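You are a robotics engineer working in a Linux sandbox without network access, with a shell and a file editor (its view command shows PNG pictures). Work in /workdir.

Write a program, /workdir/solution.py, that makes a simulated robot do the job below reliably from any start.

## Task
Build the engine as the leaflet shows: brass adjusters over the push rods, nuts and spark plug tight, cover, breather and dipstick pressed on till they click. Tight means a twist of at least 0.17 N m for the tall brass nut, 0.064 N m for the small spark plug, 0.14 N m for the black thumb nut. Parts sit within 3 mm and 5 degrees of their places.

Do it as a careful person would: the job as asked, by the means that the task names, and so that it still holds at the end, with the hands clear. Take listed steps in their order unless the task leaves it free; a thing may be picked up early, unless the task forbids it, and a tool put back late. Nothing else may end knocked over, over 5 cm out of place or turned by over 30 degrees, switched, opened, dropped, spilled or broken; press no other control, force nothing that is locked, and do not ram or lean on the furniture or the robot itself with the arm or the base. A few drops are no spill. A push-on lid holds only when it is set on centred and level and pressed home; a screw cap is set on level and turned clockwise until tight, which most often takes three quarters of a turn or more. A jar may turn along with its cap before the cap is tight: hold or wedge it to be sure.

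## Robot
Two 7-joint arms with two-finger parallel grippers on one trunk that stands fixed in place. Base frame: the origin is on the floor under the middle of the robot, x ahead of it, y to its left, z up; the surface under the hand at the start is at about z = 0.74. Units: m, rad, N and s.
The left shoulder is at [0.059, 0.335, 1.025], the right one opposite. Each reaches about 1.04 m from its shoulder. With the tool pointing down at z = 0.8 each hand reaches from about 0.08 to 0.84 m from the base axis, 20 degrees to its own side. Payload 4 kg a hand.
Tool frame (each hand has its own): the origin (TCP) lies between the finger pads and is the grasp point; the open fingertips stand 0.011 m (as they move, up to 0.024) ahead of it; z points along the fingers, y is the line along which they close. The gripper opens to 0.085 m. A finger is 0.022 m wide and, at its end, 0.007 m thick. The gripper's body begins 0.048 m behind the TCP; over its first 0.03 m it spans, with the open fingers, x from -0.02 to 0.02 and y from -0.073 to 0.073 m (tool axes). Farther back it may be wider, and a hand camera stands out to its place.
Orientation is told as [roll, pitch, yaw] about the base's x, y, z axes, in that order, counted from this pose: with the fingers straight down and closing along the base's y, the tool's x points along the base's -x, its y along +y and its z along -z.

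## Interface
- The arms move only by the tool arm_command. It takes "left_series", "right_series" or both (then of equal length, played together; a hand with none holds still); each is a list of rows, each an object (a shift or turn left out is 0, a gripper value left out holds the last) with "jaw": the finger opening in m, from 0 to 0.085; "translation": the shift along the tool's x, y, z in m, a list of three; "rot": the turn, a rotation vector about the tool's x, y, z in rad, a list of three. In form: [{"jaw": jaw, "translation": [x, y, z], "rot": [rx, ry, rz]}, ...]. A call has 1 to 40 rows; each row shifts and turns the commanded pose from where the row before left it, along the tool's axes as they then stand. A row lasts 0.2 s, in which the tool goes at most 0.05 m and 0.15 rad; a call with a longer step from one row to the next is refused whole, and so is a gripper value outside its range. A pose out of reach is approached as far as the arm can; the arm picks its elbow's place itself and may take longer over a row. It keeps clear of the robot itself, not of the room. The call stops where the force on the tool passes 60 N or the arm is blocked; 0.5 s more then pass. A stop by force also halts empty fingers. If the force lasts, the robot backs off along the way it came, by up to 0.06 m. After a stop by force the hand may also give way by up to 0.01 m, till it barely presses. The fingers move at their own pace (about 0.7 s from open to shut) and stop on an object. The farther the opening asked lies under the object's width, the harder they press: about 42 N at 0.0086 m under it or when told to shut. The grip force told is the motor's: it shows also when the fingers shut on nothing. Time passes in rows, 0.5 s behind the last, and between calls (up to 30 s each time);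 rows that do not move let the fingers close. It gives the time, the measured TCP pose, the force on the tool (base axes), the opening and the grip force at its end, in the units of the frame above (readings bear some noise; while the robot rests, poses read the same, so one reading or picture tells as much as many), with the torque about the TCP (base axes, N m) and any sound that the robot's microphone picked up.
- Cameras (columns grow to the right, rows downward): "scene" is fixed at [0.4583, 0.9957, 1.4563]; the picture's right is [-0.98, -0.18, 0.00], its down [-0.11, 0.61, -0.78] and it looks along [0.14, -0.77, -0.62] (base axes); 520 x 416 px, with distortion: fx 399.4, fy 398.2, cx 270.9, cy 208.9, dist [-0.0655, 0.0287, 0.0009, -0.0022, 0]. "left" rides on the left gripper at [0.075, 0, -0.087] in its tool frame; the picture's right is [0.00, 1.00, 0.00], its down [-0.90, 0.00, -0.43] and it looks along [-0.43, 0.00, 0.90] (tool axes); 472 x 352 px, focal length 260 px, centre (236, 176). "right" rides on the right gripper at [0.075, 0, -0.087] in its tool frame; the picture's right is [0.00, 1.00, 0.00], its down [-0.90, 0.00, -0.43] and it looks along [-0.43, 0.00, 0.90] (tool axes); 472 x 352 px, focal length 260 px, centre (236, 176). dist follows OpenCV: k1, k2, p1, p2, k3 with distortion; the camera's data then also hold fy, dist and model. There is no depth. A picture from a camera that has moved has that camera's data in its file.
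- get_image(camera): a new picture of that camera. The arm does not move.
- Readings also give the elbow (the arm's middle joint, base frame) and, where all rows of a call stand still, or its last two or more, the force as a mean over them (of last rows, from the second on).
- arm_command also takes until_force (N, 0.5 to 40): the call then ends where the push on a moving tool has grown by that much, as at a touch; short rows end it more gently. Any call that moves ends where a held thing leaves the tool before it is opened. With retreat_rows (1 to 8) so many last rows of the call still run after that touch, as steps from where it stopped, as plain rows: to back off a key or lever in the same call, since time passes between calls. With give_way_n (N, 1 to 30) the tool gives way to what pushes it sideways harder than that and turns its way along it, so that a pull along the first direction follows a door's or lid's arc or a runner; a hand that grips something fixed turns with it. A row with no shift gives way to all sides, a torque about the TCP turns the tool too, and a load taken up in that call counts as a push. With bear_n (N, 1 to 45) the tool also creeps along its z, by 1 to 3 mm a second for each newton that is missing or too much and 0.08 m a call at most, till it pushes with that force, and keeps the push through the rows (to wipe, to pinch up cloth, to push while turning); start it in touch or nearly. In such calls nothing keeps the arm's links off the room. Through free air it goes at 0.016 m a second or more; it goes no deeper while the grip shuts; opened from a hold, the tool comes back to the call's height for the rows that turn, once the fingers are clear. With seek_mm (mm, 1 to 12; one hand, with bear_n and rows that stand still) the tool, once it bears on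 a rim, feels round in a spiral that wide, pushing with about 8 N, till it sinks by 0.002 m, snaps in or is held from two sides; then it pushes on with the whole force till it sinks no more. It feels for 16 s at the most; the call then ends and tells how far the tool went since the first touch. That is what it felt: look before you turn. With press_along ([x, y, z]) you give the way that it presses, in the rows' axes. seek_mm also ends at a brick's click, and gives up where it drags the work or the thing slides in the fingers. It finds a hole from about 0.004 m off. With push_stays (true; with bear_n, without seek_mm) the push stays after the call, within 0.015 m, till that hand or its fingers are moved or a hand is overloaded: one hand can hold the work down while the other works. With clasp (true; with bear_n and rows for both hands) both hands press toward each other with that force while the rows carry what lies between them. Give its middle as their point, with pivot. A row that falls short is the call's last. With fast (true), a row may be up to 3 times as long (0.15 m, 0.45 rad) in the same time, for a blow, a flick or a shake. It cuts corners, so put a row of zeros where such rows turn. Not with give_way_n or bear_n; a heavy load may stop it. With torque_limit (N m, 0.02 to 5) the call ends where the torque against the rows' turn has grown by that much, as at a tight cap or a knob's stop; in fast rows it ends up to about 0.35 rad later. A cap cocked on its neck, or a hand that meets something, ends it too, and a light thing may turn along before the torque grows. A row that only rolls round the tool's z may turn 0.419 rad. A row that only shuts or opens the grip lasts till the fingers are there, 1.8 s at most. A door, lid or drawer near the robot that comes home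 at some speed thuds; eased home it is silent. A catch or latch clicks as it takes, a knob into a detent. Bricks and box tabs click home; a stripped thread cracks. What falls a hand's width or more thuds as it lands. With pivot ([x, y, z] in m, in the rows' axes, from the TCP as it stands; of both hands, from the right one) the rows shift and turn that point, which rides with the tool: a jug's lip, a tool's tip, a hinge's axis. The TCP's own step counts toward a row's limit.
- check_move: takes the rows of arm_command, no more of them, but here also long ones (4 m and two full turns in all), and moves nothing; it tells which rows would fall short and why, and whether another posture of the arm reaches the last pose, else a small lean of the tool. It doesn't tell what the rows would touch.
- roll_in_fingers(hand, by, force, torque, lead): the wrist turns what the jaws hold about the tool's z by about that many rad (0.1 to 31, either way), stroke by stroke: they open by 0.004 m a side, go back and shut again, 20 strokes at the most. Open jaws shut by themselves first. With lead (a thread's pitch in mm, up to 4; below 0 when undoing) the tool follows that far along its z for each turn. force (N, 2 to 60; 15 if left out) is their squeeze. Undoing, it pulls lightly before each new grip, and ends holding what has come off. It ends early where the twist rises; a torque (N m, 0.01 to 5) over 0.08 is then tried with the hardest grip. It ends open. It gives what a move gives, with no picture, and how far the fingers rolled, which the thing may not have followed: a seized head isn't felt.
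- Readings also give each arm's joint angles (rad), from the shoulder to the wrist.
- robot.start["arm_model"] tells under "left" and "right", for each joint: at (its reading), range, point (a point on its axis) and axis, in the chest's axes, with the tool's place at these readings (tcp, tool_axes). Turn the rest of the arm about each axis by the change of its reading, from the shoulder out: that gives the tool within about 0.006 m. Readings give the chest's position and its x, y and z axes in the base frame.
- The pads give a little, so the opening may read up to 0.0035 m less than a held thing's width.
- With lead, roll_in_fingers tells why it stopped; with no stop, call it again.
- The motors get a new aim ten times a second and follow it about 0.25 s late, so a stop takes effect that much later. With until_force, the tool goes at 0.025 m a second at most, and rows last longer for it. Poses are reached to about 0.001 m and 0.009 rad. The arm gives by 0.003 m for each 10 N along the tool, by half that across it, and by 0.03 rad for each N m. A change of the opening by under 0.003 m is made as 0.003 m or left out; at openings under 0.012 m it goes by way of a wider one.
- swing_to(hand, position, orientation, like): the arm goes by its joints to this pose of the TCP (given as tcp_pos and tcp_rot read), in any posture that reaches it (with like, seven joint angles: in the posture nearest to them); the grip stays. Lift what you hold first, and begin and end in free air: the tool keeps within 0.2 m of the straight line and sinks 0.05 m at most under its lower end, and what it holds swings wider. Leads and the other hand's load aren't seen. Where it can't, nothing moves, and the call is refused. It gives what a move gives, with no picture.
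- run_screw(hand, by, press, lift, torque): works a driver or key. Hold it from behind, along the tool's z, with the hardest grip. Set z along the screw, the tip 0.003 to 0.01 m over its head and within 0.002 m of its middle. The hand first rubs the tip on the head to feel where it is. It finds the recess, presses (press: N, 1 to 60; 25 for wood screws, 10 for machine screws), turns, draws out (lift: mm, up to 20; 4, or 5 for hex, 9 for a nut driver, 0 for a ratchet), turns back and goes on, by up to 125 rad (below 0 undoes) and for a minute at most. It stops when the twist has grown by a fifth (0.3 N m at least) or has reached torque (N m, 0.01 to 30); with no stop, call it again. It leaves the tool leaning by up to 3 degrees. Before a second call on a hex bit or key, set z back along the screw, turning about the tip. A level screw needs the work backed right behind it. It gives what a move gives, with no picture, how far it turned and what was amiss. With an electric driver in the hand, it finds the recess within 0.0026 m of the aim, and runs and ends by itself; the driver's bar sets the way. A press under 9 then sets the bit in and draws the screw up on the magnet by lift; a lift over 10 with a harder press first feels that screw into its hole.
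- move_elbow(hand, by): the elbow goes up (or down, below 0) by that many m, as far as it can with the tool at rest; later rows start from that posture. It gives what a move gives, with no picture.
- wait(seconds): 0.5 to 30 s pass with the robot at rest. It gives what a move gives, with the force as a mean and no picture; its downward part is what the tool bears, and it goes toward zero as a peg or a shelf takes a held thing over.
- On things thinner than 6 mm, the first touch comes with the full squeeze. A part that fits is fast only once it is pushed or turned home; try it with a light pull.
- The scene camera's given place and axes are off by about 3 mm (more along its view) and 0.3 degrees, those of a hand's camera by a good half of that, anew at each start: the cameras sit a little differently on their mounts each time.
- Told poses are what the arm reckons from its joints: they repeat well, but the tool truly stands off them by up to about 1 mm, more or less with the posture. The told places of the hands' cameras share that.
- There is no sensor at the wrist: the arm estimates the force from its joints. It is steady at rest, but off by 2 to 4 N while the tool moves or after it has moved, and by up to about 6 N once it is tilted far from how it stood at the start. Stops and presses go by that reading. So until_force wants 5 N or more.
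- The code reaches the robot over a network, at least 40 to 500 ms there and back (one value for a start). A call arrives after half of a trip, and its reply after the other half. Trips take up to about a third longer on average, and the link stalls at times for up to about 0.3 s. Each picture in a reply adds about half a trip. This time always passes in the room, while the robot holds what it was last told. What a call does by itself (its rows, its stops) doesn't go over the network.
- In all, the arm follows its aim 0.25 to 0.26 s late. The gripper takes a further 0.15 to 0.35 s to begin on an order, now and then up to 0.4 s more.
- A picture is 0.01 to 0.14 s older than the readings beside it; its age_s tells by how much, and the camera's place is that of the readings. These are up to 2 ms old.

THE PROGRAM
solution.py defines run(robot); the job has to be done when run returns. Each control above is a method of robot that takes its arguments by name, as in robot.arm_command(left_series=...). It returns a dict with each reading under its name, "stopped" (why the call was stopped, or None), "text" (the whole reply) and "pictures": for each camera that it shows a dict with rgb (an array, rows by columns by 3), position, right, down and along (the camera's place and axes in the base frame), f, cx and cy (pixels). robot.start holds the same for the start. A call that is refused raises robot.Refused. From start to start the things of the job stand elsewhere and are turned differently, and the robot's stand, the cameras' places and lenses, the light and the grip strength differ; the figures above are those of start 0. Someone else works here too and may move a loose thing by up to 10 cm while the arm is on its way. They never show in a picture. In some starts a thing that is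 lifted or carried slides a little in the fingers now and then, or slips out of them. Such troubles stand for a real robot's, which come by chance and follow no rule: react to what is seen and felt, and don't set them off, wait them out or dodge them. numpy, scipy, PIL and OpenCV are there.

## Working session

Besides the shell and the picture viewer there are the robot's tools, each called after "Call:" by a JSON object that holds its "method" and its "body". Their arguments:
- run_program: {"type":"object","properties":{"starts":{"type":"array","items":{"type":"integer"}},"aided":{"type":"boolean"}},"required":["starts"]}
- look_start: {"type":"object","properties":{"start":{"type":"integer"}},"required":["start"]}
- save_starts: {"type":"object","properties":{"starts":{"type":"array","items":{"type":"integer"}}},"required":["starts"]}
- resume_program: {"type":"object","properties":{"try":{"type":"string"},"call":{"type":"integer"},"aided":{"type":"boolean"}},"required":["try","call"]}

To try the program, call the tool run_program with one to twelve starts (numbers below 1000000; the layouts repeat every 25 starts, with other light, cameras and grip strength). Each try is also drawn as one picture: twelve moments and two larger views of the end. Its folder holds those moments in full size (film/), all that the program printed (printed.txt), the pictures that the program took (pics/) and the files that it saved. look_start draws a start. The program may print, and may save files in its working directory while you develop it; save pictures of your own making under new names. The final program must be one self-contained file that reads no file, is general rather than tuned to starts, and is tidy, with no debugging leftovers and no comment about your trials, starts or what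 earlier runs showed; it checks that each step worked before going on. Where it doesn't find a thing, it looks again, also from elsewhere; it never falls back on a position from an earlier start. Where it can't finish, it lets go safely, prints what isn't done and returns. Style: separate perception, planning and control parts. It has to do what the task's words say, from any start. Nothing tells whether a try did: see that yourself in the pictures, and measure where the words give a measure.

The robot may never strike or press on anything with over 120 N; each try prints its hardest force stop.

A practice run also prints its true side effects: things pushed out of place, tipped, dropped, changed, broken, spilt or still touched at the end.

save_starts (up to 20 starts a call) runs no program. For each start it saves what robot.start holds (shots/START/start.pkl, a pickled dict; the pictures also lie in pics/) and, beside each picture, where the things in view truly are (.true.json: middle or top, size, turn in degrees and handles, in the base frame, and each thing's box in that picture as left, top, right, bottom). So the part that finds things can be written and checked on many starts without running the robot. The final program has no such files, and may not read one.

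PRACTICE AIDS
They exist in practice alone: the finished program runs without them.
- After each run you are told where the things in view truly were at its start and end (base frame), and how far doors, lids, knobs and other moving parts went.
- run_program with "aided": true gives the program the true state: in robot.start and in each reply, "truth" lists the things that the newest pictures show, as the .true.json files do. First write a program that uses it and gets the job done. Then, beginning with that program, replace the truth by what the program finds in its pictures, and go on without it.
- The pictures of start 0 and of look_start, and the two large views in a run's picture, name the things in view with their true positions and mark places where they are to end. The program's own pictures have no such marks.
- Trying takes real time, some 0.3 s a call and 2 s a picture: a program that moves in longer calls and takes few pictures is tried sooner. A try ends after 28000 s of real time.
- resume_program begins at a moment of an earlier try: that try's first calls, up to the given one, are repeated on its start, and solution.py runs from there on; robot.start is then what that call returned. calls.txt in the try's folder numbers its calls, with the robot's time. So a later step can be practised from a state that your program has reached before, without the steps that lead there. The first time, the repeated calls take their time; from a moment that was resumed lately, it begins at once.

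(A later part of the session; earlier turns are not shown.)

```bash
cd /workdir; tail -n 5 /tmp/mb.txt | cut -c1-7,150-; awk '/===== 13 rocker/{p=1} p' runs/050_start135/log.txt | cut -c1-210 | head -90
```

```text
039105 ock 56/22 thnu 63/0 foll 70/31 []
039110 ck 57/17 thnu 76/22 foll 67/32 []
043134 rock 58/17 thnu 82/18 foll 64/36 []
044154 ock 48/31 thnu 73/0 foll 61/43 []
044160 rock 56/0 thnu 66/19 foll 63/30 []
 544  1141 fit ===== 13 rocker
 544  1141   choose -> rocker right [772.1 -240.9 774.7]-175/30 > [406.7 -4.2 774.7]-30/30 aside c10.1 w49 p14,14
 547  1147   review -> rocker lead 0.14 moved [-0.5  0.1  0. ] 0deg score 0.72 T[0.5 0.7 0.2] tilt 0/0
 547  1147   pick_up rocker right [771.6 -240.8 774.7]-175/30 > [406.7 -4.2 774.7]-30/30 aside c10.0 w49 p14,14
 550  1151    review -> rocker lead 1.00 moved [-0.2 -0.3  0. ] 0deg score 0.75 T[0.2 0.4 0.2] tilt 0/0
 550  1151    refine -> rocker by [0.1 0.2 0. ] T[0.4 0.5 0.2] tilt 0/0
 555  1161    grasp -> w 48.7 off [35.1 0.4 -62.0](0.0 0.0 0.2)
 555  1161   set_down [399.9 -0.2 740.0](-0.0 -0.0 -120.0)
 557  1165       ! arm_command ['stopped in row 15 (right hand): the held thing left the tool; the commanded pose is now the measured one']
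 557  1165     TROUBLE in _fly Trouble the rocker slipped out
 558  1168      ! move_elbow ['by 0.09']
 563  1181   take_stock [503.9 -68.4 740. ] h0 ['rocker']
 563  1181    search -> rocker [485.1 22.9 740.0] tilt 0 T[ 2.3 -3.9 -4.8] tilt 166/0
 564  1202       ! move_elbow ['by 0.04']
 575  1227    reconsider -> True rocker [478.9 26.8 776.1] moved [-2.4  3.9  4.3] score 0.67 T[-0.2 -0.1 -0.5] tilt 166/167
 575  1227   choose -> rocker left [480.0 26.0 771.1]180/15 > [379.3 -20.6 767.1]151/2 aside c0.4 w48 p14,14
 580  1267   review -> rocker lead 0.11 moved [0.1 0.1 0. ] 0deg score 0.63 T[-0.   0.1 -0.5] tilt 166/167
 580  1267   pick_up rocker left [480.1 26.2 771.1]180/15 > [379.7 -20.9 767.1]-179/2 aside c0.3 w48 p14,14
 583  1271    review -> rocker lead 1.00 moved [-0.1 -0.   0. ] 0deg score 0.68 T[-0.1  0.1 -0.5] tilt 166/167
 583  1271    refine -> rocker by [0.1 0.  0. ] T[-0.1  0.1 -0.5] tilt 166/167
 588  1281    grasp -> w 28.8 off [18.1 -0.3 -67.5](0.2 0.1 -0.3)
 588  1281   set_down [379.8 -20.1 772.3](46.6 -173.9 -0.0)
 594  1294   choose -> rocker right [380.0 -20.0 769.4]-150/0 > [460.0 -100.0 769.4]-150/0 aside c0.3 w30 p14,14
 599  1308   review -> rocker lead 0.03 moved [-1.  -1.5  0. ] 29deg score 0.70 T[ 0.  -0.5  0.1] tilt 180/180
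 602  1313   review -> rocker lead 0.02 moved [-0.2  0.   0. ] 0deg score 0.68 T[-0.2 -0.5  0.1] tilt 180/180
 605  1320   review -> rocker lead 0.04 moved [ 0.2 -0.   0. ] 0deg score 0.69 T[ 0.  -0.5  0.1] tilt 180/180
 605  1320   pick_up rocker left [379.0 -21.6 767.1]150/0 > [480.0 -100.0 767.1]149/0 aside c0.3 w48 p14,14
 610  1335    review -> rocker lead 1.00 moved [0.2 0.1 0. ] 0deg score 0.71 T[ 0.2 -0.5  0.1] tilt 180/180
 610  1335    refine -> rocker by [-0.1 -0.   0. ] T[ 0.1 -0.5  0.1] tilt 180/180
 615  1346    grasp -> w 28.3 off [-0.1 -0.1 -70.3](0.1 0.0 0.3)
 615  1346   set_down [479.8 -100.0 772.3](0.0 180.0 0.0)
 621  1360   choose -> rocker right [480.0 -100.0 767.1]-150/0 > [400.0 0.0 767.1]-150/0 aside c0.3 w48 p14,14
 626  1374   review -> rocker lead 0.01 moved [-1.5  0.4  0. ] 31deg score 0.73 T[0.5 0.4 0.1] tilt 180/180
 629  1379   review -> rocker lead 0.00 moved [-0.2  0.   0. ] 0deg score 0.71 T[0.3 0.5 0.1] tilt 180/180
 632  1386   review -> rocker lead 0.01 moved [ 0.1 -0.1  0. ] 0deg score 0.70 T[0.4 0.4 0.1] tilt 180/180
 632  1386   pick_up rocker right [495.6 -109.8 763.0]-31/60 > [417.3 -10.0 763.0]-30/60 aside c4.5 w28 p14,14
 635  1395    review -> rocker lead 1.00 moved [ 0.3 -0.1  0. ] 0deg score 0.71 T[0.6 0.3 0.1] tilt 180/180
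 635  1395    refine -> rocker by [-0.2  0.1  0. ] T[0.4 0.4 0.1] tilt 180/180
 640  1406    grasp -> w 28.3 off [61.3 -0.1 -35.1](-0.1 -0.1 0.2)
 640  1406   set_down [399.8 0.1 772.3](46.6 173.9 0.0)
 641  1408       ! move_elbow ['by 0.04']
 647  1421   choose -> rocker right [417.3 -10.0 763.0]-30/60 > [490.0 -117.3 763.0]-60/60 aside c4.0 w28 p14,14
 650  1425   review -> rocker lead 0.02 moved [-0.4  0.2  0. ] 180deg score 0.73 T[-0.4  0.2  0.1] tilt 180/180
 653  1428   review -> rocker lead 0.02 moved [ 0.3 -0.2  0. ] 180deg score 0.69 T[-0.1 -0.   0.1] tilt 180/180
 656  1435   review -> rocker lead 0.01 moved [-0.   0.1  0. ] 0deg score 0.66 T[-0.1  0.1  0.1] tilt 180/180
 656  1435   pick_up rocker right [417.2 -9.8 763.0]-30/60 > [490.0 -117.3 763.0]-60/60 aside c4.3 w28 p14,14
 659  1442    review -> rocker lead 1.00 moved [ 0.6 -0.1  0. ] 0deg score 0.70 T[ 0.5 -0.   0.1] tilt 180/180
 659  1442    refine -> rocker by [-0.5  0.1  0. ] T[-0.   0.1  0.1] tilt 180/180
 664  1452    grasp -> w 28.3 off [60.4 -0.1 -34.9](-0.1 -0.1 0.2)
 664  1452   set_down [479.9 -99.8 772.3](90.0 155.9 0.0)
 670  1465   choose -> rocker right [490.0 -117.3 763.0]-60/60 > [417.3 -10.0 763.0]-30/60 aside c4.0 w28 p14,14
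 673  1469   review -> rocker lead 0.01 moved [-0.2  0.8  0. ] 180deg score 0.74 T[-0.2  0.8  0.1] tilt 180/180
 676  1473   review -> rocker lead 0.03 moved [ 0.1 -0.6  0. ] 180deg score 0.70 T[-0.2  0.2  0.1] tilt 180/180
 679  1480   review -> rocker lead 0.01 moved [0.2 0.1 0. ] 0deg score 0.67 T[0.  0.3 0.1] tilt 180/180
 679  1480   pick_up rocker right [489.9 -117.1 763.0]-60/60 > [417.3 -10.0 763.0]-30/60 aside c4.4 w28 p14,14
 682  1487    review -> rocker lead 1.00 moved [ 0.6 -0.2  0. ] 0deg score 0.73 T[0.6 0.1 0.1] tilt 180/180
 682  1487    refine -> rocker by [-0.3  0.2  0. ] T[0.3 0.3 0.1] tilt 180/180
 687  1497    grasp -> w 28.3 off [60.6 -0.1 -35.0](0.0 0.3 -0.1)
 687  1497   set_down [399.8 0.1 772.3](46.6 173.9 0.0)
 693  1510   choose -> rocker right [417.3 -10.0 763.0]-30/60 > [490.0 -117.3 763.0]-60/60 aside c4.0 w28 p14,14
 696  1514   review -> rocker lead 0.01 moved [-0.6  0.5  0. ] 180deg score 0.73 T[-0.6  0.5  0.1] tilt 180/180
 699  1518   review -> rocker lead 0.01 moved [ 0.2 -0.3  0. ] 180deg score 0.69 T[-0.3  0.2  0.1] tilt 180/180
 702  1524   review -> rocker lead 0.03 moved [0.  0.1 0. ] 0deg score 0.66 T[-0.3  0.3  0.1] tilt 180/180
 702  1524   pick_up rocker right [417.0 -9.6 763.0]-30/60 > [490.0 -117.3 763.0]-60/60 aside c4.3 w28 p14,14
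 705  1531    review -> rocker lead 1.00 moved [0.6 0.1 0. ] 0deg score 0.70 T[0.3 0.4 0.1] tilt 180/180
 705  1531    refine -> rocker by [-0.4 -0.   0. ] T[-0.2  0.4  0.1] tilt 180/180
 710  1541    grasp -> w 28.3 off [60.5 -0.4 -34.6](-0.1 -0.0 0.1)
 710  1541   set_down [479.9 -99.8 772.3](90.0 155.9 0.0)
 716  1554   choose -> rocker right [490.0 -117.3 763.0]-60/60 > [417.3 -10.0 763.0]-30/60 aside c4.0 w28 p14,14
 719  1558   review -> rocker lead 0.01 moved [-0.2  1.2  0. ] 180deg score 0.74 T[-0.2  0.2  0.1] tilt 180/180
 722  1562   review -> rocker lead 0.01 moved [ 0.2 -0.7  0. ] 180deg score 0.71 T[-0.  -0.5  0.1] tilt 180/180
 725  1569   review -> rocker lead 0.02 moved [0.1 0.1 0. ] 0deg score 0.68 T[ 0.1 -0.4  0.1] tilt 180/180
 725  1569   pick_up rocker right [490.1 -116.7 763.0]-60/60 > [417.3 -10.0 763.0]-30/60 aside c4.3 w28 p14,14
 728  1576    review -> rocker lead 1.00 moved [ 0.4 -0.2  0. ] 0deg score 0.70 T[ 0.5 -0.5  0.1] tilt 180/180
 728  1576    refine -> rocker by [-0.3  0.1  0. ] T[ 0.2 -0.4  0.1] tilt 180/180
 733  1587    grasp -> w 28.3 off [61.2 -0.6 -35.7](0.0 0.3 -0.2)
 733  1587   set_down [399.8 0.1 772.3](46.6 173.9 0.0)
 739  1600   choose -> rocker right [417.3 -10.0 763.0]-30/60 > [490.0 -117.3 763.0]-60/60 aside c4.0 w28 p14,14
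 742  1604   review -> rocker lead 0.02 moved [-0.8  1.1  0. ] 180deg score 0.73 T[-0.8  0.1  0.1] tilt 180/180
 745  1608   review -> rocker lead 0.01 moved [ 0.4 -0.4  0. ] 180deg score 0.70 T[-0.4 -0.3  0.1] tilt 180/180
 748  1614   review -> rocker lead 0.03 moved [0.1 0.1 0. ] 0deg score 0.67 T[-0.3 -0.2  0.1] tilt 180/180
 748  1614   pick_up rocker right [417.1 -9.1 763.0]-30/60 > [490.0 -117.3 763.0]-60/60 aside c4.3 w28 p14,14
 751  1621    review -> rocker lead 1.00 moved [0.2 0.  0. ] 0deg score 0.70 T[-0.1 -0.1  0.1] tilt 180/180
 751  1621    refine -> rocker by [-0.2 -0.   0. ] T[-0.2 -0.2  0.1] tilt 180/180
 756  1632    grasp -> w 28.8 off [60.2 0.0 -35.0](0.1 0.2 -0.1)
 756  1632   set_down [479.9 -99.8 772.3](90.0 155.9 0.0)
 762  1644   choose -> rocker right [490.0 -117.3 763.0]-60/60 > [417.3 -10.0 763.0]-30/60 aside c4.0 w28 p14,14
 765  1648   review -> rocker lead 0.00 moved [-0.8  1.   0. ] 179deg score 0.73 T[0.2 0.  0.1] tilt 180/180
 768  1652   review -> rocker lead 0.01 moved [ 0.  -0.4  0. ] 180deg score 0.70 T[ 0.3 -0.3  0.1] tilt 180/180
 771  1659   review -> rocker lead 0.02 moved [-0.1  0.4  0. ] 180deg score 0.68 T[0.2 0.1 0.1] tilt 180/180
```

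```bash
cd /workdir && ls && wc -l src/* && cat src/35_steps.py
```

```text
dev
listtruth.py
pics
runs
shots
solution.py
src
start0
   117 src/10_geometry.py
   244 src/20_shapes.py
    41 src/25_gripper.py
   173 src/30_parts.py
   116 src/35_steps.py
   359 src/40_vision.py
   244 src/45_world.py
    89 src/50_kinematics.py
   362 src/55_planning.py
   220 src/70_control.py
   382 src/80_job.py
  2347 total


# --- How each part can be held, and the steps of the leaflet ---

@dataclass(eq=False)
class Hold:
    """The tool's pose and the pinched point in a part's frame, and the opening on it; the jaws
    may open wider by play. A rough hold is good only for shifting the part. In a grazing one
    the fingertips have to touch what the part lies on. The fingers may have to reach in along
    their length for the last bit of the way."""
    tool: np.ndarray
    point: np.ndarray
    width: float
    play: float
    cost: float
    rough: bool = False
    grazing: bool = False
    reach_in: float = 0.0

    def entry(self, tool):
        """Where the way straight down ends, on the way to this pose of the tool."""
        return tool @ shift(z=-self.reach_in)


def holds(point, width, bites, yaws=(0,), pitches=(0,), play=14, cost=0.0, **traits):
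    """Holds about a point of a part, in mm and degrees. Each bite tells how far that point
    lies aside of the pads' middle and how far behind their tips."""
    deepest = max(depth for _, depth in bites)
    return [Hold(tool_pose(np.array(point) * MM, yaw * DEG, pitch * DEG)
                 @ shift(aside * MM, 0, depth * MM - fingertip(width * MM)),
                 np.array(point) * MM, width * MM, play * MM, cost + 0.06 * abs(aside) + 0.2 * (deepest - depth),
                 **traits)
            for aside, depth in bites for yaw in yaws for pitch in pitches]


def either_way(*angles):
    return sorted({sign * angle for angle in angles for sign in (1, -1)})


def corner_holds(webs, z, pitch, cost, **traits):
    """Rough holds with the corners of the pads, down to z, on webs of a plate."""
    return [hold for x, y, width, yaw in webs
            for hold in holds((x, y, z), width, ((math.copysign(11, pitch), 0),), (yaw, yaw - 180), (pitch,),
                              cost=cost + width / 40, rough=True, **traits)]


BITES = ((0, 7), (5, 7), (-5, 7), (0, 4), (6, 2.5), (-6, 2.5))
SLANTS = either_way(0, 15, 30, 45, 60, 75, 90)
ANY_SLANT = SLANTS + either_way(105, 120, 135)
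# The webs of a plate as x, y, width and yaw: beside its window, and between its bore and its edges.
WEBS = ((-55.6, 0, 8.9, 90), (-27.7, 0, 14, 90), (33.3, 0, 25.3, 90), (0, 36.3, 31.3, 0), (0, -36.3, 31.3, 0))
# A gasket is held between its window and its edge. Off a bare top, only the pads' corners can pinch it.
GASKET_HOLDS = (
    holds((-55.6, 0, 0), 8.9, ((0, 5.5),), (90, -90), play=6)
    + holds((-55.6, 0, 0), 8.9, ((5, 5.5), (-5, 5.5)), (90, -90), play=6, cost=0.7)
    + corner_holds(WEBS, 0.6, 48, 3, play=6, grazing=True) + corner_holds(WEBS, 0.6, 38, 5, play=6, grazing=True))
HOLDS = {
    FOLLOWER: holds((0, 0, 23), 11.8, BITES, pitches=SLANTS),
    BASE_GASKET: GASKET_HOLDS,
    BARREL: (holds((-26.5, 0, 45), 14.9, ((0, 7),), either_way(90), play=6)
             + corner_holds(WEBS[2:], 47, 45, 2, reach_in=0.04) + corner_holds(WEBS[2:], 47, -45, 2, reach_in=0.04)),
    HEAD_GASKET: GASKET_HOLDS,
    HEAD: (holds((-8, 0, 27), 47.9, ((0, 0),), (0, 180))
           + holds((-8, 0, 29), 47.9, ((0, 0),), (0, 180), (12, -12), cost=2)),
    NUT: (holds((0, 0, 24), 22.1, BITES, pitches=ANY_SLANT)
          + holds((0, 0, 19.5), 22.1, ((0, 2),), pitches=(135, -135), cost=2)),
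    SPARK_PLUG: holds((0, 0, 48), 11.9, BITES, pitches=SLANTS),
    PUSH_ROD: (holds((0, 0, 84), 5.9, ((0, 7),), pitches=(0, -15, -30, -45))
               + holds((0, 0, 84), 5.9, ((0, 7),), pitches=(15,), cost=1)
               + holds((0, 0, 78), 5.9, ((0, 2.2),), pitches=(90, -90), cost=1, grazing=True)),
    ROCKER: (holds((0, 0, 26), 28.4, ((0, 7), (0, 4), (7, 6), (-7, 6)), (0, 180), SLANTS)
             + holds((0, 0, 21), 28.4, ((0, 0),), (0, 180), either_way(120), cost=1, rough=True)
             + holds((0, 0, 21), 49, ((0, 5),), either_way(90), either_way(30, 45), cost=3, rough=True)),
    THUMB_NUT: (holds((0, 0, 10), 21.5, BITES, pitches=SLANTS)
                + holds((0, 0, 5), 21.5, ((0, 1),), pitches=(135, -135), cost=1)),
    COVER: (holds((0, 0, 34), 47.9, ((0, 10), (0, 5)), pitches=either_way(0, 15, 30, 45))
            + holds((0, 0, 22), 47.9, ((0, 3),), pitches=either_way(45, 90, 135), cost=1)
            + holds((0, 0, 22), 71.2, ((0, 3),), (90,), either_way(0, 45, 90, 135), play=12, cost=2)),
    DIPSTICK: holds((0, 0, 55), 19.3, BITES, pitches=SLANTS + either_way(105, 120)),
    BREATHER: holds((0, 0, 22), 28.4, BITES, pitches=ANY_SLANT),
}


class Step:
    """One part to fit. Heights are those of its foot in the engine's frame, in mm.

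    The way in begins at the mouth; where it is shallow, the mouth's height is felt first. A light
    push takes the part down to rest, or else to its seat; from rest it is screwed on with the
    torque, or pressed on. It may fall the last drop mm by itself. The host is the thing to aim by.
    A sighting of the fitted part has at least the score shows.
    """

    def __init__(self, part, at, seat, mouth, host, rest=None, drop=0, torque=None, shallow=False, shows=0.5):
        self.part, self.host, self.torque, self.shallow, self.shows = part, host, torque, shallow, shows
        self.seat = shift(*np.array([*at, seat]) * MM)
        self.travel = 0.0 if rest is None else (rest - seat) * MM
        self.way_in, self.drop = (mouth - seat) * MM - self.travel, drop * MM


THREAD_PITCH = 1 * MM
STEPS = [
    *[Step(FOLLOWER, (-43, y), 63, 80, CRANKCASE, drop=8, shallow=True) for y in VALVE_LINES],
    Step(BASE_GASKET, (0, 0), 80, 177, CRANKCASE, drop=22),
    Step(BARREL, (0, 0), 81.5, 177, CRANKCASE),
    Step(HEAD_GASKET, (0, 0), 137.5, 177, CRANKCASE, drop=10),
    Step(HEAD, (0, 0), 139, 177, CRANKCASE),
    *[Step(NUT, STUDS[k], 165, 177, CRANKCASE, rest=171, torque=0.28, shallow=True) for k in (0, 3, 1, 2)],
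    Step(SPARK_PLUG, PLUG_HOLE, 154, 165, HEAD, rest=159, torque=0.12, shallow=True),
    *[Step(PUSH_ROD, (-43, y), 91, 165, HEAD, drop=40, shows=0.35) for y in VALVE_LINES],
    Step(ROCKER, ROCKER_STUD, 165, 208, HEAD, drop=8),
    Step(THUMB_NUT, ROCKER_STUD, 197, 208, HEAD, rest=203, torque=0.25, shallow=True),
    Step(COVER, ROCKER_STUD, 173, 181, HEAD, rest=175.5),
    Step(DIPSTICK, OIL_TUBE, 50, 59.2, CRANKCASE, rest=52.5),
    Step(BREATHER, NIPPLE, 69.7, 80, CRANKCASE, rest=71.3, shallow=True),
]
KIT = Counter(step.part for step in STEPS)
```

```bash
cd /workdir && cat src/55_planning.py
```

```text
# --- Room for the gripper ---

@lru_cache(maxsize=None)
def gripper_points(opening_mm):
    """Points over the pads, and over the rest of the gripper; its back is left out."""
    def spread(solids, spacing):
        samples = [solid.face_samples(spacing * MM) for solid in solids]
        return np.vstack([points[normals[:, 2] > -0.5] for points, normals in samples])
    pads = [solid for solid in fingers(opening_mm).solids if solid.corners[:, 2].max() > 0]
    links = [solid for solid in fingers(opening_mm).solids if solid not in pads]
    return spread(pads, 3), np.vstack([spread(links, 7), spread(HAND_BODY, 12)])


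def whole_gripper(opening):
    return np.vstack(gripper_points(round(opening / MM)))


class Room:
    """Grades the room that the gripper has between things: 0 none, 1 tight, 2 fair, 3 ample."""

    PLAYS = np.array([0, 5, 9, 14]) * MM
    COSTS = np.array([math.inf, 2.5, 0.7, 0])
    ARM_RADIUS = 0.05

    def __init__(self, things):
        self.tight, self.fair, self.ample = (HeightMap(things, margin * MM) for margin in (1, 4, 8))
        self.for_arm = HeightMap(things, self.ARM_RADIUS)

    def _points(self, width):
        """The gripper as it is just before it closes on this width, but reaching as deep as after."""
        opening = width + self.PLAYS[1]
        return [points + UP * (fingertip(width) - fingertip(opening))
                for points in gripper_points(round(opening / MM))]

    def grades(self, tools, width):
        pads, rest = self._points(width)
        grades = np.zeros(len(tools), int)
        for grade, (for_pads, for_rest, headroom) in enumerate(
                ((self.tight, self.fair, 3), (self.fair, self.ample, 3), (self.ample, self.ample, 12))):
            for heights, points, least in ((for_pads, pads, 0.4), (for_rest, rest, headroom)):
                left = np.flatnonzero(grades == grade)
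                grades[left[heights.clearance(tools[left], points) < least * MM]] -= 10
            grades[grades == grade] += 1
        return grades % 10

    def arm_costs(self, hand, tools):
        """Infinite where the forearm would touch something, and dear where it comes close."""
        points = hand.kinematics.forearms(tools)
        clearance = (points[..., 2] - self.for_arm.under(points)).min(1) - self.ARM_RADIUS
        return np.where(clearance > 0, 2.0 * (clearance < 0.02), math.inf)

    def headroom(self, tool, width):
        """How far the gripper can go down from this pose."""
        pads, rest = self._points(width)
        return min(self.tight.clearance(tool, pads)[0], self.fair.clearance(tool, rest)[0] - 2 * MM)


# --- Which hand takes a part how, and where to ---

APPROACH, SHORT_APPROACH = 0.07, 0.035  # the straight way down to a part, and back up


@dataclass
class Grip:
    """A part's pose, the same turned by its symmetry to suit a hold, and the opening to come and go with."""
    resting: np.ndarray
    place: np.ndarray
    opening: float


@dataclass
class Leg:
    """One carry of a thing, to its seat if final, or else to a spot on the mat."""
    thing: Thing
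    hand: "Hand"
    hold: Hold
    take: Grip
    leave: Grip
    final: bool
    cost: float


class Grips:
    """The best grip on a part at each of some poses, for each hand and each of the holds."""

    def __init__(self, part, holds, places, room, hands, tilt_cost=0.5):
        self.holds, self.hold_costs = holds, np.array([hold.cost for hold in holds])
        self.places = np.array(places)[:, None] @ part.symmetries
        tools = self.places[:, :, None] @ np.array([hold.tool for hold in self.holds])
        usable = (np.abs(tools[..., 2, 1]) < 0.22) & (tools[..., 2, 2] < 0.05)
        costs = np.full((len(hands), *usable.shape), math.inf)
        for hand, table in zip(hands, costs):
            table[usable] = (hand_costs(hand, tools[usable]) + room.arm_costs(hand, tools[usable])
                             + tilt_cost * tilt_costs(tools[usable]))
        widths = np.broadcast_to([hold.width for hold in self.holds], usable.shape)
        self.grades = np.zeros(usable.shape, int)
        for width in {hold.width for hold in self.holds}:
            chosen = np.isfinite(costs).any(0) & (widths == width)
            self.grades[chosen] = room.grades(tools[chosen], width)
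        costs = np.moveaxis(costs + Room.COSTS[self.grades], 0, 2)
        self.turns, self.costs = costs.argmin(1), costs.min(1)

    def grip(self, place, hand, hold):
        best = self.turns[place, hand, hold]
        play = min(Room.PLAYS[self.grades[place, best, hold]], self.holds[hold].play)
        return Grip(self.places[place, 0], self.places[place, best], self.holds[hold].width + play)


def tilt_costs(tools):
    """Steep fingers are better, and so is a steep view."""
    fingers_tilt = np.arccos(np.clip(-tools[:, 2, 2], -1, 1))
    camera_tilt = np.arccos(np.clip(-tools[:, 2, :3] @ CAMERA_MOUNT[:3, 2], -1, 1))
    return (fingers_tilt / (40 * DEG)) ** 2 + (camera_tilt / (60 * DEG)) ** 2


def hand_costs(hand, tools, approach=APPROACH):
    """What it costs the hand to come down to each pose: strain, turning, and earlier failures there."""
    ease = np.minimum(hand.kinematics.ease(tools), hand.kinematics.ease(raised(tools, approach)))
    costs = np.where(ease > 0.05, 3 * (1 - ease) ** 2, math.inf) + 0.1 * angles_to(tools, hand.aim)
    for failed in hand.failures:
        near = np.linalg.norm(tools[:, :3, 3] - failed[:3, 3], axis=1) < 0.03
        costs += 2 * (near & (angles_to(tools, failed) < 0.4))
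    return costs


def angles_to(frames, other):
    return np.arccos(np.clip((np.sum(frames[:, :3, :3] * other[:3, :3], (1, 2)) - 1) / 2, -1, 1))


def free_spots(things, count=3):
    """Clear places on the mat, apart from each other, that both arms can get to."""
    handy = np.array([0.44, 0.0, TABLE])
    spots = handy + grid((0.12, 0.34), 0.02)
    room = np.min([thing.distance(spots + UP * 5 * MM) for thing in things], 0)
    worth = np.minimum(room, 0.09) - 0.1 * np.linalg.norm(spots - handy, axis=1)
    chosen = []
    for _ in range(count):
        chosen.append(spots[worth.argmax()])
        worth[np.linalg.norm(spots - chosen[-1], axis=1) < 0.12] = -1
    return chosen


def rough_holds(thing):
    """Holds across the thing as it lies, from any side, good enough for shifting it."""
    points, found = apply(thing.pose, thing.shape.skin) - thing.middle, []
    for yaw in np.arange(24) * 15:
        along, across = (points @ turn(z=yaw * DEG)[:3, :2]).T
        low, high = np.percentile(across[np.abs(along) < 12 * MM], (0, 100))
        width = 3 * math.ceil((high - low) / (3 * MM))
        centre = apply(turn(z=yaw * DEG), [0, (low + high) / 2, 0]) + thing.middle
        for pitch, lift in itertools.product(either_way(0, 15, 30, 45), (1.5, 7.5)):
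            depth = (-points[:, 2].min() / MM - lift - 11 * abs(math.sin(pitch * DEG))) / math.cos(pitch * DEG)
            if depth > -2 and width < 78:
                hold, = holds(centre / MM, width, ((0, min(depth, 10)),), (yaw,), (pitch,))
                found.append(Hold(inverse(thing.pose) @ hold.tool, apply(inverse(thing.pose), centre),
                                  hold.width, hold.play, 0.1 * lift, rough=True))
    return found


class Router:
    """Plans how a part gets to its seat: in one carry, or with new grips at spots on the mat."""

    REGRIP = 2.5

    def __init__(self, bench, hands):
        self.bench, self.hands = bench, hands

    def leg(self, thing, goal):
        """The first leg of the cheapest way for the thing to the goal, or None."""
        part, things = thing.shape, self.bench.things(without=thing)
        room = self._room(part, things)
        at_home = any(gap(home, thing.pose)[0] < 0.012 for home in self._homes(part))
        taking = Grips(part, HOLDS[part], [thing.pose], room if at_home else Room(things), self.hands)
        if np.isinf(taking.costs.min()):
            return None
        seating = Grips(part, HOLDS[part], [goal], room, self.hands, tilt_cost=1.0)
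        seating.costs[..., [hold.rough for hold in HOLDS[part]]] = math.inf
        direct = self._cheapest(thing, taking, seating, final=True)
        if direct and direct.cost < taking.costs.min() + seating.costs.min() + self.REGRIP:
            return direct
        resting = Grips(part, HOLDS[part], self._places(part, part.rests_from(thing.pose), things), room, self.hands)
        onward = seating.costs[0]
        for _ in range(3):
            remaining = (resting.costs + resting.hold_costs + onward).min((1, 2)) + self.REGRIP
            onward = np.minimum(onward, (resting.costs + remaining[:, None, None]).min(0))
        indirect = self._cheapest(thing, taking, resting, remaining[:, None, None])
        return min(filter(None, (direct, indirect)), key=lambda leg: leg.cost, default=None)

    def leg_aside(self, thing):
        """A leg that takes the thing, lying as it does, to a clear spot, or None."""
        part, room = thing.shape, Room(self.bench.things(without=thing))
        places = self._places(part, [nearest_attitude(part.rests, thing.pose)], self.bench.things())
        for choice in filter(None, (HOLDS[part], rough_holds(thing))) if part not in GASKETS else ():
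            leg = self._cheapest(thing, Grips(part, choice, [thing.pose], room, self.hands),
                                 Grips(part, choice, places, room, self.hands))
            if leg:
                return leg
        return None

    def refuge(self, leg):
        """Where to leave a thing that cannot go on: at a clear spot, or else where it came from."""
        part, things = leg.thing.shape, self.bench.things()
        places = self._places(part, [nearest_attitude(part.rests, leg.take.resting)], things)
        grips = Grips(part, [leg.hold], places, self._room(part, things), [leg.hand])
        if np.isinf(grips.costs.min()):
            return leg.take
        return grips.grip(grips.costs.argmin(), 0, 0)

    def obstacles(self, thing):
        """The loose things that keep the gripper from its best grip on the thing, the worst first."""
        grips = Grips(thing.shape, HOLDS[thing.shape], [thing.pose], Room(self.bench.fixed), self.hands)
        _, hand, hold = np.unravel_index((grips.costs + grips.hold_costs).argmin(), grips.costs.shape)
        grip = grips.grip(0, hand, hold)
        gripper = apply(grip.place @ grips.holds[hold].tool, whole_gripper(grip.opening))
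        gaps = {other: other.distance(gripper).min() for other in self.bench.loose if other is not thing}
        return sorted((other for other in gaps if gaps[other] < 0.015), key=gaps.get)

    def _homes(self, part):
        """Where a gasket lay at first. Its rest, which it mostly hides, is known to leave room there."""
        return [thing.pose for thing in self.bench.at_first.things if thing.shape is part and part in GASKETS]

    @staticmethod
    def _room(part, things):
        return Room([thing for thing in things if part not in GASKETS or thing.shape is not GASKET_REST])

    def _places(self, part, rests, things):
        return self._homes(part) + [shift(*spot) @ turn(z=yaw) @ rest for spot in free_spots(things) for rest in rests
                                    for yaw in np.arange(12 if part.can_turn(rest) else 1) * math.pi / 6]

    def _cheapest(self, thing, taking, leaving, remaining=0.0, final=False):
        costs = taking.costs + taking.hold_costs + leaving.costs + remaining
        place, hand, hold = np.unravel_index(costs.argmin(), costs.shape)
        if np.isinf(costs.min()):
            return None
        return Leg(thing, self.hands[hand], taking.holds[hold], taking.grip(0, hand, hold),
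                   leaving.grip(place, hand, hold), final, costs.min())


def upright_tools(point):
    """Poses with the fingers straight down at this point, all round."""
    return np.array([tool_pose(point, yaw) for yaw in np.arange(24) * math.pi / 12])


def screwing_grip(thing, seat, room, hands):
    """A hand, a pose and an opening for turning the thing, with room all round down to its seat."""
    options = []
    for hold in filter(lambda hold: np.allclose(hold.tool[:2, 2:], 0), HOLDS[thing.shape]):
        tools = upright_tools(thing.pose[:3, 3] + hold.tool[:3, 3])
        lowest = raised(tools, seat[2, 3] - thing.pose[2, 3] - 1.5 * MM)
        crowding = 5 * np.mean(room.grades(lowest, hold.width + 7 * MM) == 0)
        for hand in hands:
            costs = hand_costs(hand, tools, SHORT_APPROACH) + 0.5 * np.abs(hand.kinematics.solve(tools)[0][:, 6])
            options.append((costs.min() + hold.cost + 4 * crowding, hand, tools[costs.argmin()], hold.width + 10 * MM))
    return best_option(options, f"turn the {thing.shape.name}")


def pressing_pose(thing, room, hands):
    """A hand and a pose with its closed fingertips on the middle of the thing's top."""
    top = thing.pose[:3, 3] + UP * thing.shape.hull[:, 2].max()
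    tools = upright_tools(top + UP * fingertip(0))
    crowding = Room.COSTS[room.grades(raised(tools, -5 * MM), 0)]
    costs = [hand_costs(hand, tools, SHORT_APPROACH) + crowding for hand in hands]
    return best_option([(cost.min(), hand, tools[cost.argmin()]) for hand, cost in zip(hands, costs)],
                       f"press on the {thing.shape.name}")


def best_option(options, purpose):
    cost, *choice = min(options, key=lambda option: option[0])
    if np.isinf(cost):
        raise Trouble(f"no hand has room to {purpose}")
    return choice


# --- Where to look from, and how to get there ---

TRAVEL_FLOOR, TRAVEL_MARGIN = TABLE + 0.06, 0.015


def viewpoint(hands, things, screens, target, distance, yaw, slant):
    """A hand and a pose, clear of the things, that show the target past the screens: from about
    this far, with about this yaw of the tool and this angle of the view from the vertical."""
    wishes = np.array(list(itertools.product(np.arange(-12, 12) * 15 * DEG, np.array([-30, -15, 0, 15, 30, 45]) * DEG,
                                             (1, 1.25, 1.5))))
    tools = []
    for turned, slanted, stretch in wishes:
        facing = tool_pose((0, 0, 0), yaw + turned, 25 * DEG - slanted)
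        tools.append(shift(*target - apply(facing @ CAMERA_MOUNT, [0, 0, distance * stretch])) @ facing)
    tools = np.array(tools)
    costs = 0.6 * np.abs(wishes[:, 0]) + 3 * np.abs(wishes[:, 1] - slant) + 3 * (wishes[:, 2] - 1)
    heights = HeightMap(things, TRAVEL_MARGIN)
    costs[heights.clearance(tools, whole_gripper(FULLY_OPEN)[::3]) < TRAVEL_MARGIN] = math.inf
    eyes = (tools @ CAMERA_MOUNT)[:, :3, 3]
    hidden = np.zeros(len(eyes), bool)
    for screen in filter(lambda screen: screen.distance(target) > MM, screens):
        hidden |= screen.hides(eyes, target)
    costs += 5 * hidden
    totals = [costs + hand_costs(hand, tools, approach=0) for hand in hands]
    return best_option([(total.min(), hand, tools[total.argmin()]) for hand, total in zip(hands, totals)], "look")


def taut(heights):
    """The lowest line over the heights that nowhere sags."""
    corners = []
    for k, height in enumerate(heights):
        while len(corners) > 1 and np.interp(corners[-1], (corners[-2], k),
                                             (heights[corners[-2]], height)) >= heights[corners[-1]]:
            corners.pop()
        corners.append(k)
    return np.interp(np.arange(len(heights)), corners, heights[corners])


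def ways_over(hand, goal, heights, points):
    """Ways that take these points of the tool's frame up, over the heights and down to the goal:
    first those that come easily to the arm, the plainest of them first."""
    direct = hand.kinematics.way(hand.aim, hand.joints[6], [goal], 0.03)
    halfway = direct[len(direct) // 2]
    detours = [pose(frame[:3, 3] + share * (hand.kinematics.handy - frame[:3, 3]) * [1, 1, 0], frame[:3, :3])
               for share in (0.4, 1) for frame in (halfway, hand.aim, goal)]
    upright, awkward = [straightened(hand.aim), straightened(goal)], []
    for stops in ([], *([detour] for detour in detours), upright):
        targets = [*stops, goal]
        poses = np.array([hand.aim] + hand.kinematics.way(hand.aim, hand.joints[6], targets, 0.03))
        lifts = ndimage.maximum_filter1d(np.maximum(TRAVEL_MARGIN - heights.clearance(poses, points), 0), 3)
        poses[:, 2, 3] = taut(poses[:, 2, 3] + lifts)
        corners = [hand.aim, *poses, goal]
        way = [step for start, end in zip(corners, corners[1:]) for step in glide(start, end)]
        ease = hand.kinematics.ease(poses, roll_matters=False).min()
        if ease > 0:
            yield way
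        else:
            awkward.append((ease, way))
    yield from (way for _, way in sorted(awkward, key=lambda pair: -pair[0]))


# --- Where to feel for a hole ---

class HoleHunt:
    """The chances of where a hole is, near the tool pose centre, as taps keep missing it."""

    CAPTURE, CHAMFER = 0.55 * MM, 1.4 * MM

    def __init__(self, centre):
        across = unit(centre[:3, 1] * [1, 1, 0])
        offsets = grid((4 * MM, 4 * MM), 0.1 * MM)
        self.spots = (centre[:3, 3] + offsets @ np.array([across, np.cross(UP, across), UP]))[:, :2]
        self.beside = (centre[:3, 3] + 4 * MM * across)[:2]
        spread = np.sum((offsets[:, :2] / (0.7 * MM, 0.9 * MM)) ** 2, 1)
        self.chances = (1 + spread / 4) ** -3

    def miss(self, spot, depth):
        """A tap came to stand this deep under the rim; it sinks a little where the hole is near."""
        distances = np.linalg.norm(self.spots - spot, axis=1)
        if depth > -MM:
            self.chances *= 1 - 0.85 * np.exp(-(distances / self.CAPTURE) ** 4)
        if depth > self.CHAMFER / 2:
            self.chances *= 0.3 + np.exp(-(distances / (self.CAPTURE + self.CHAMFER)) ** 4)

    def next_try(self):
        side = round(math.sqrt(len(self.chances)))
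        return self.spots[ndimage.gaussian_filter(self.chances.reshape(side, side), 5).argmax()]
```

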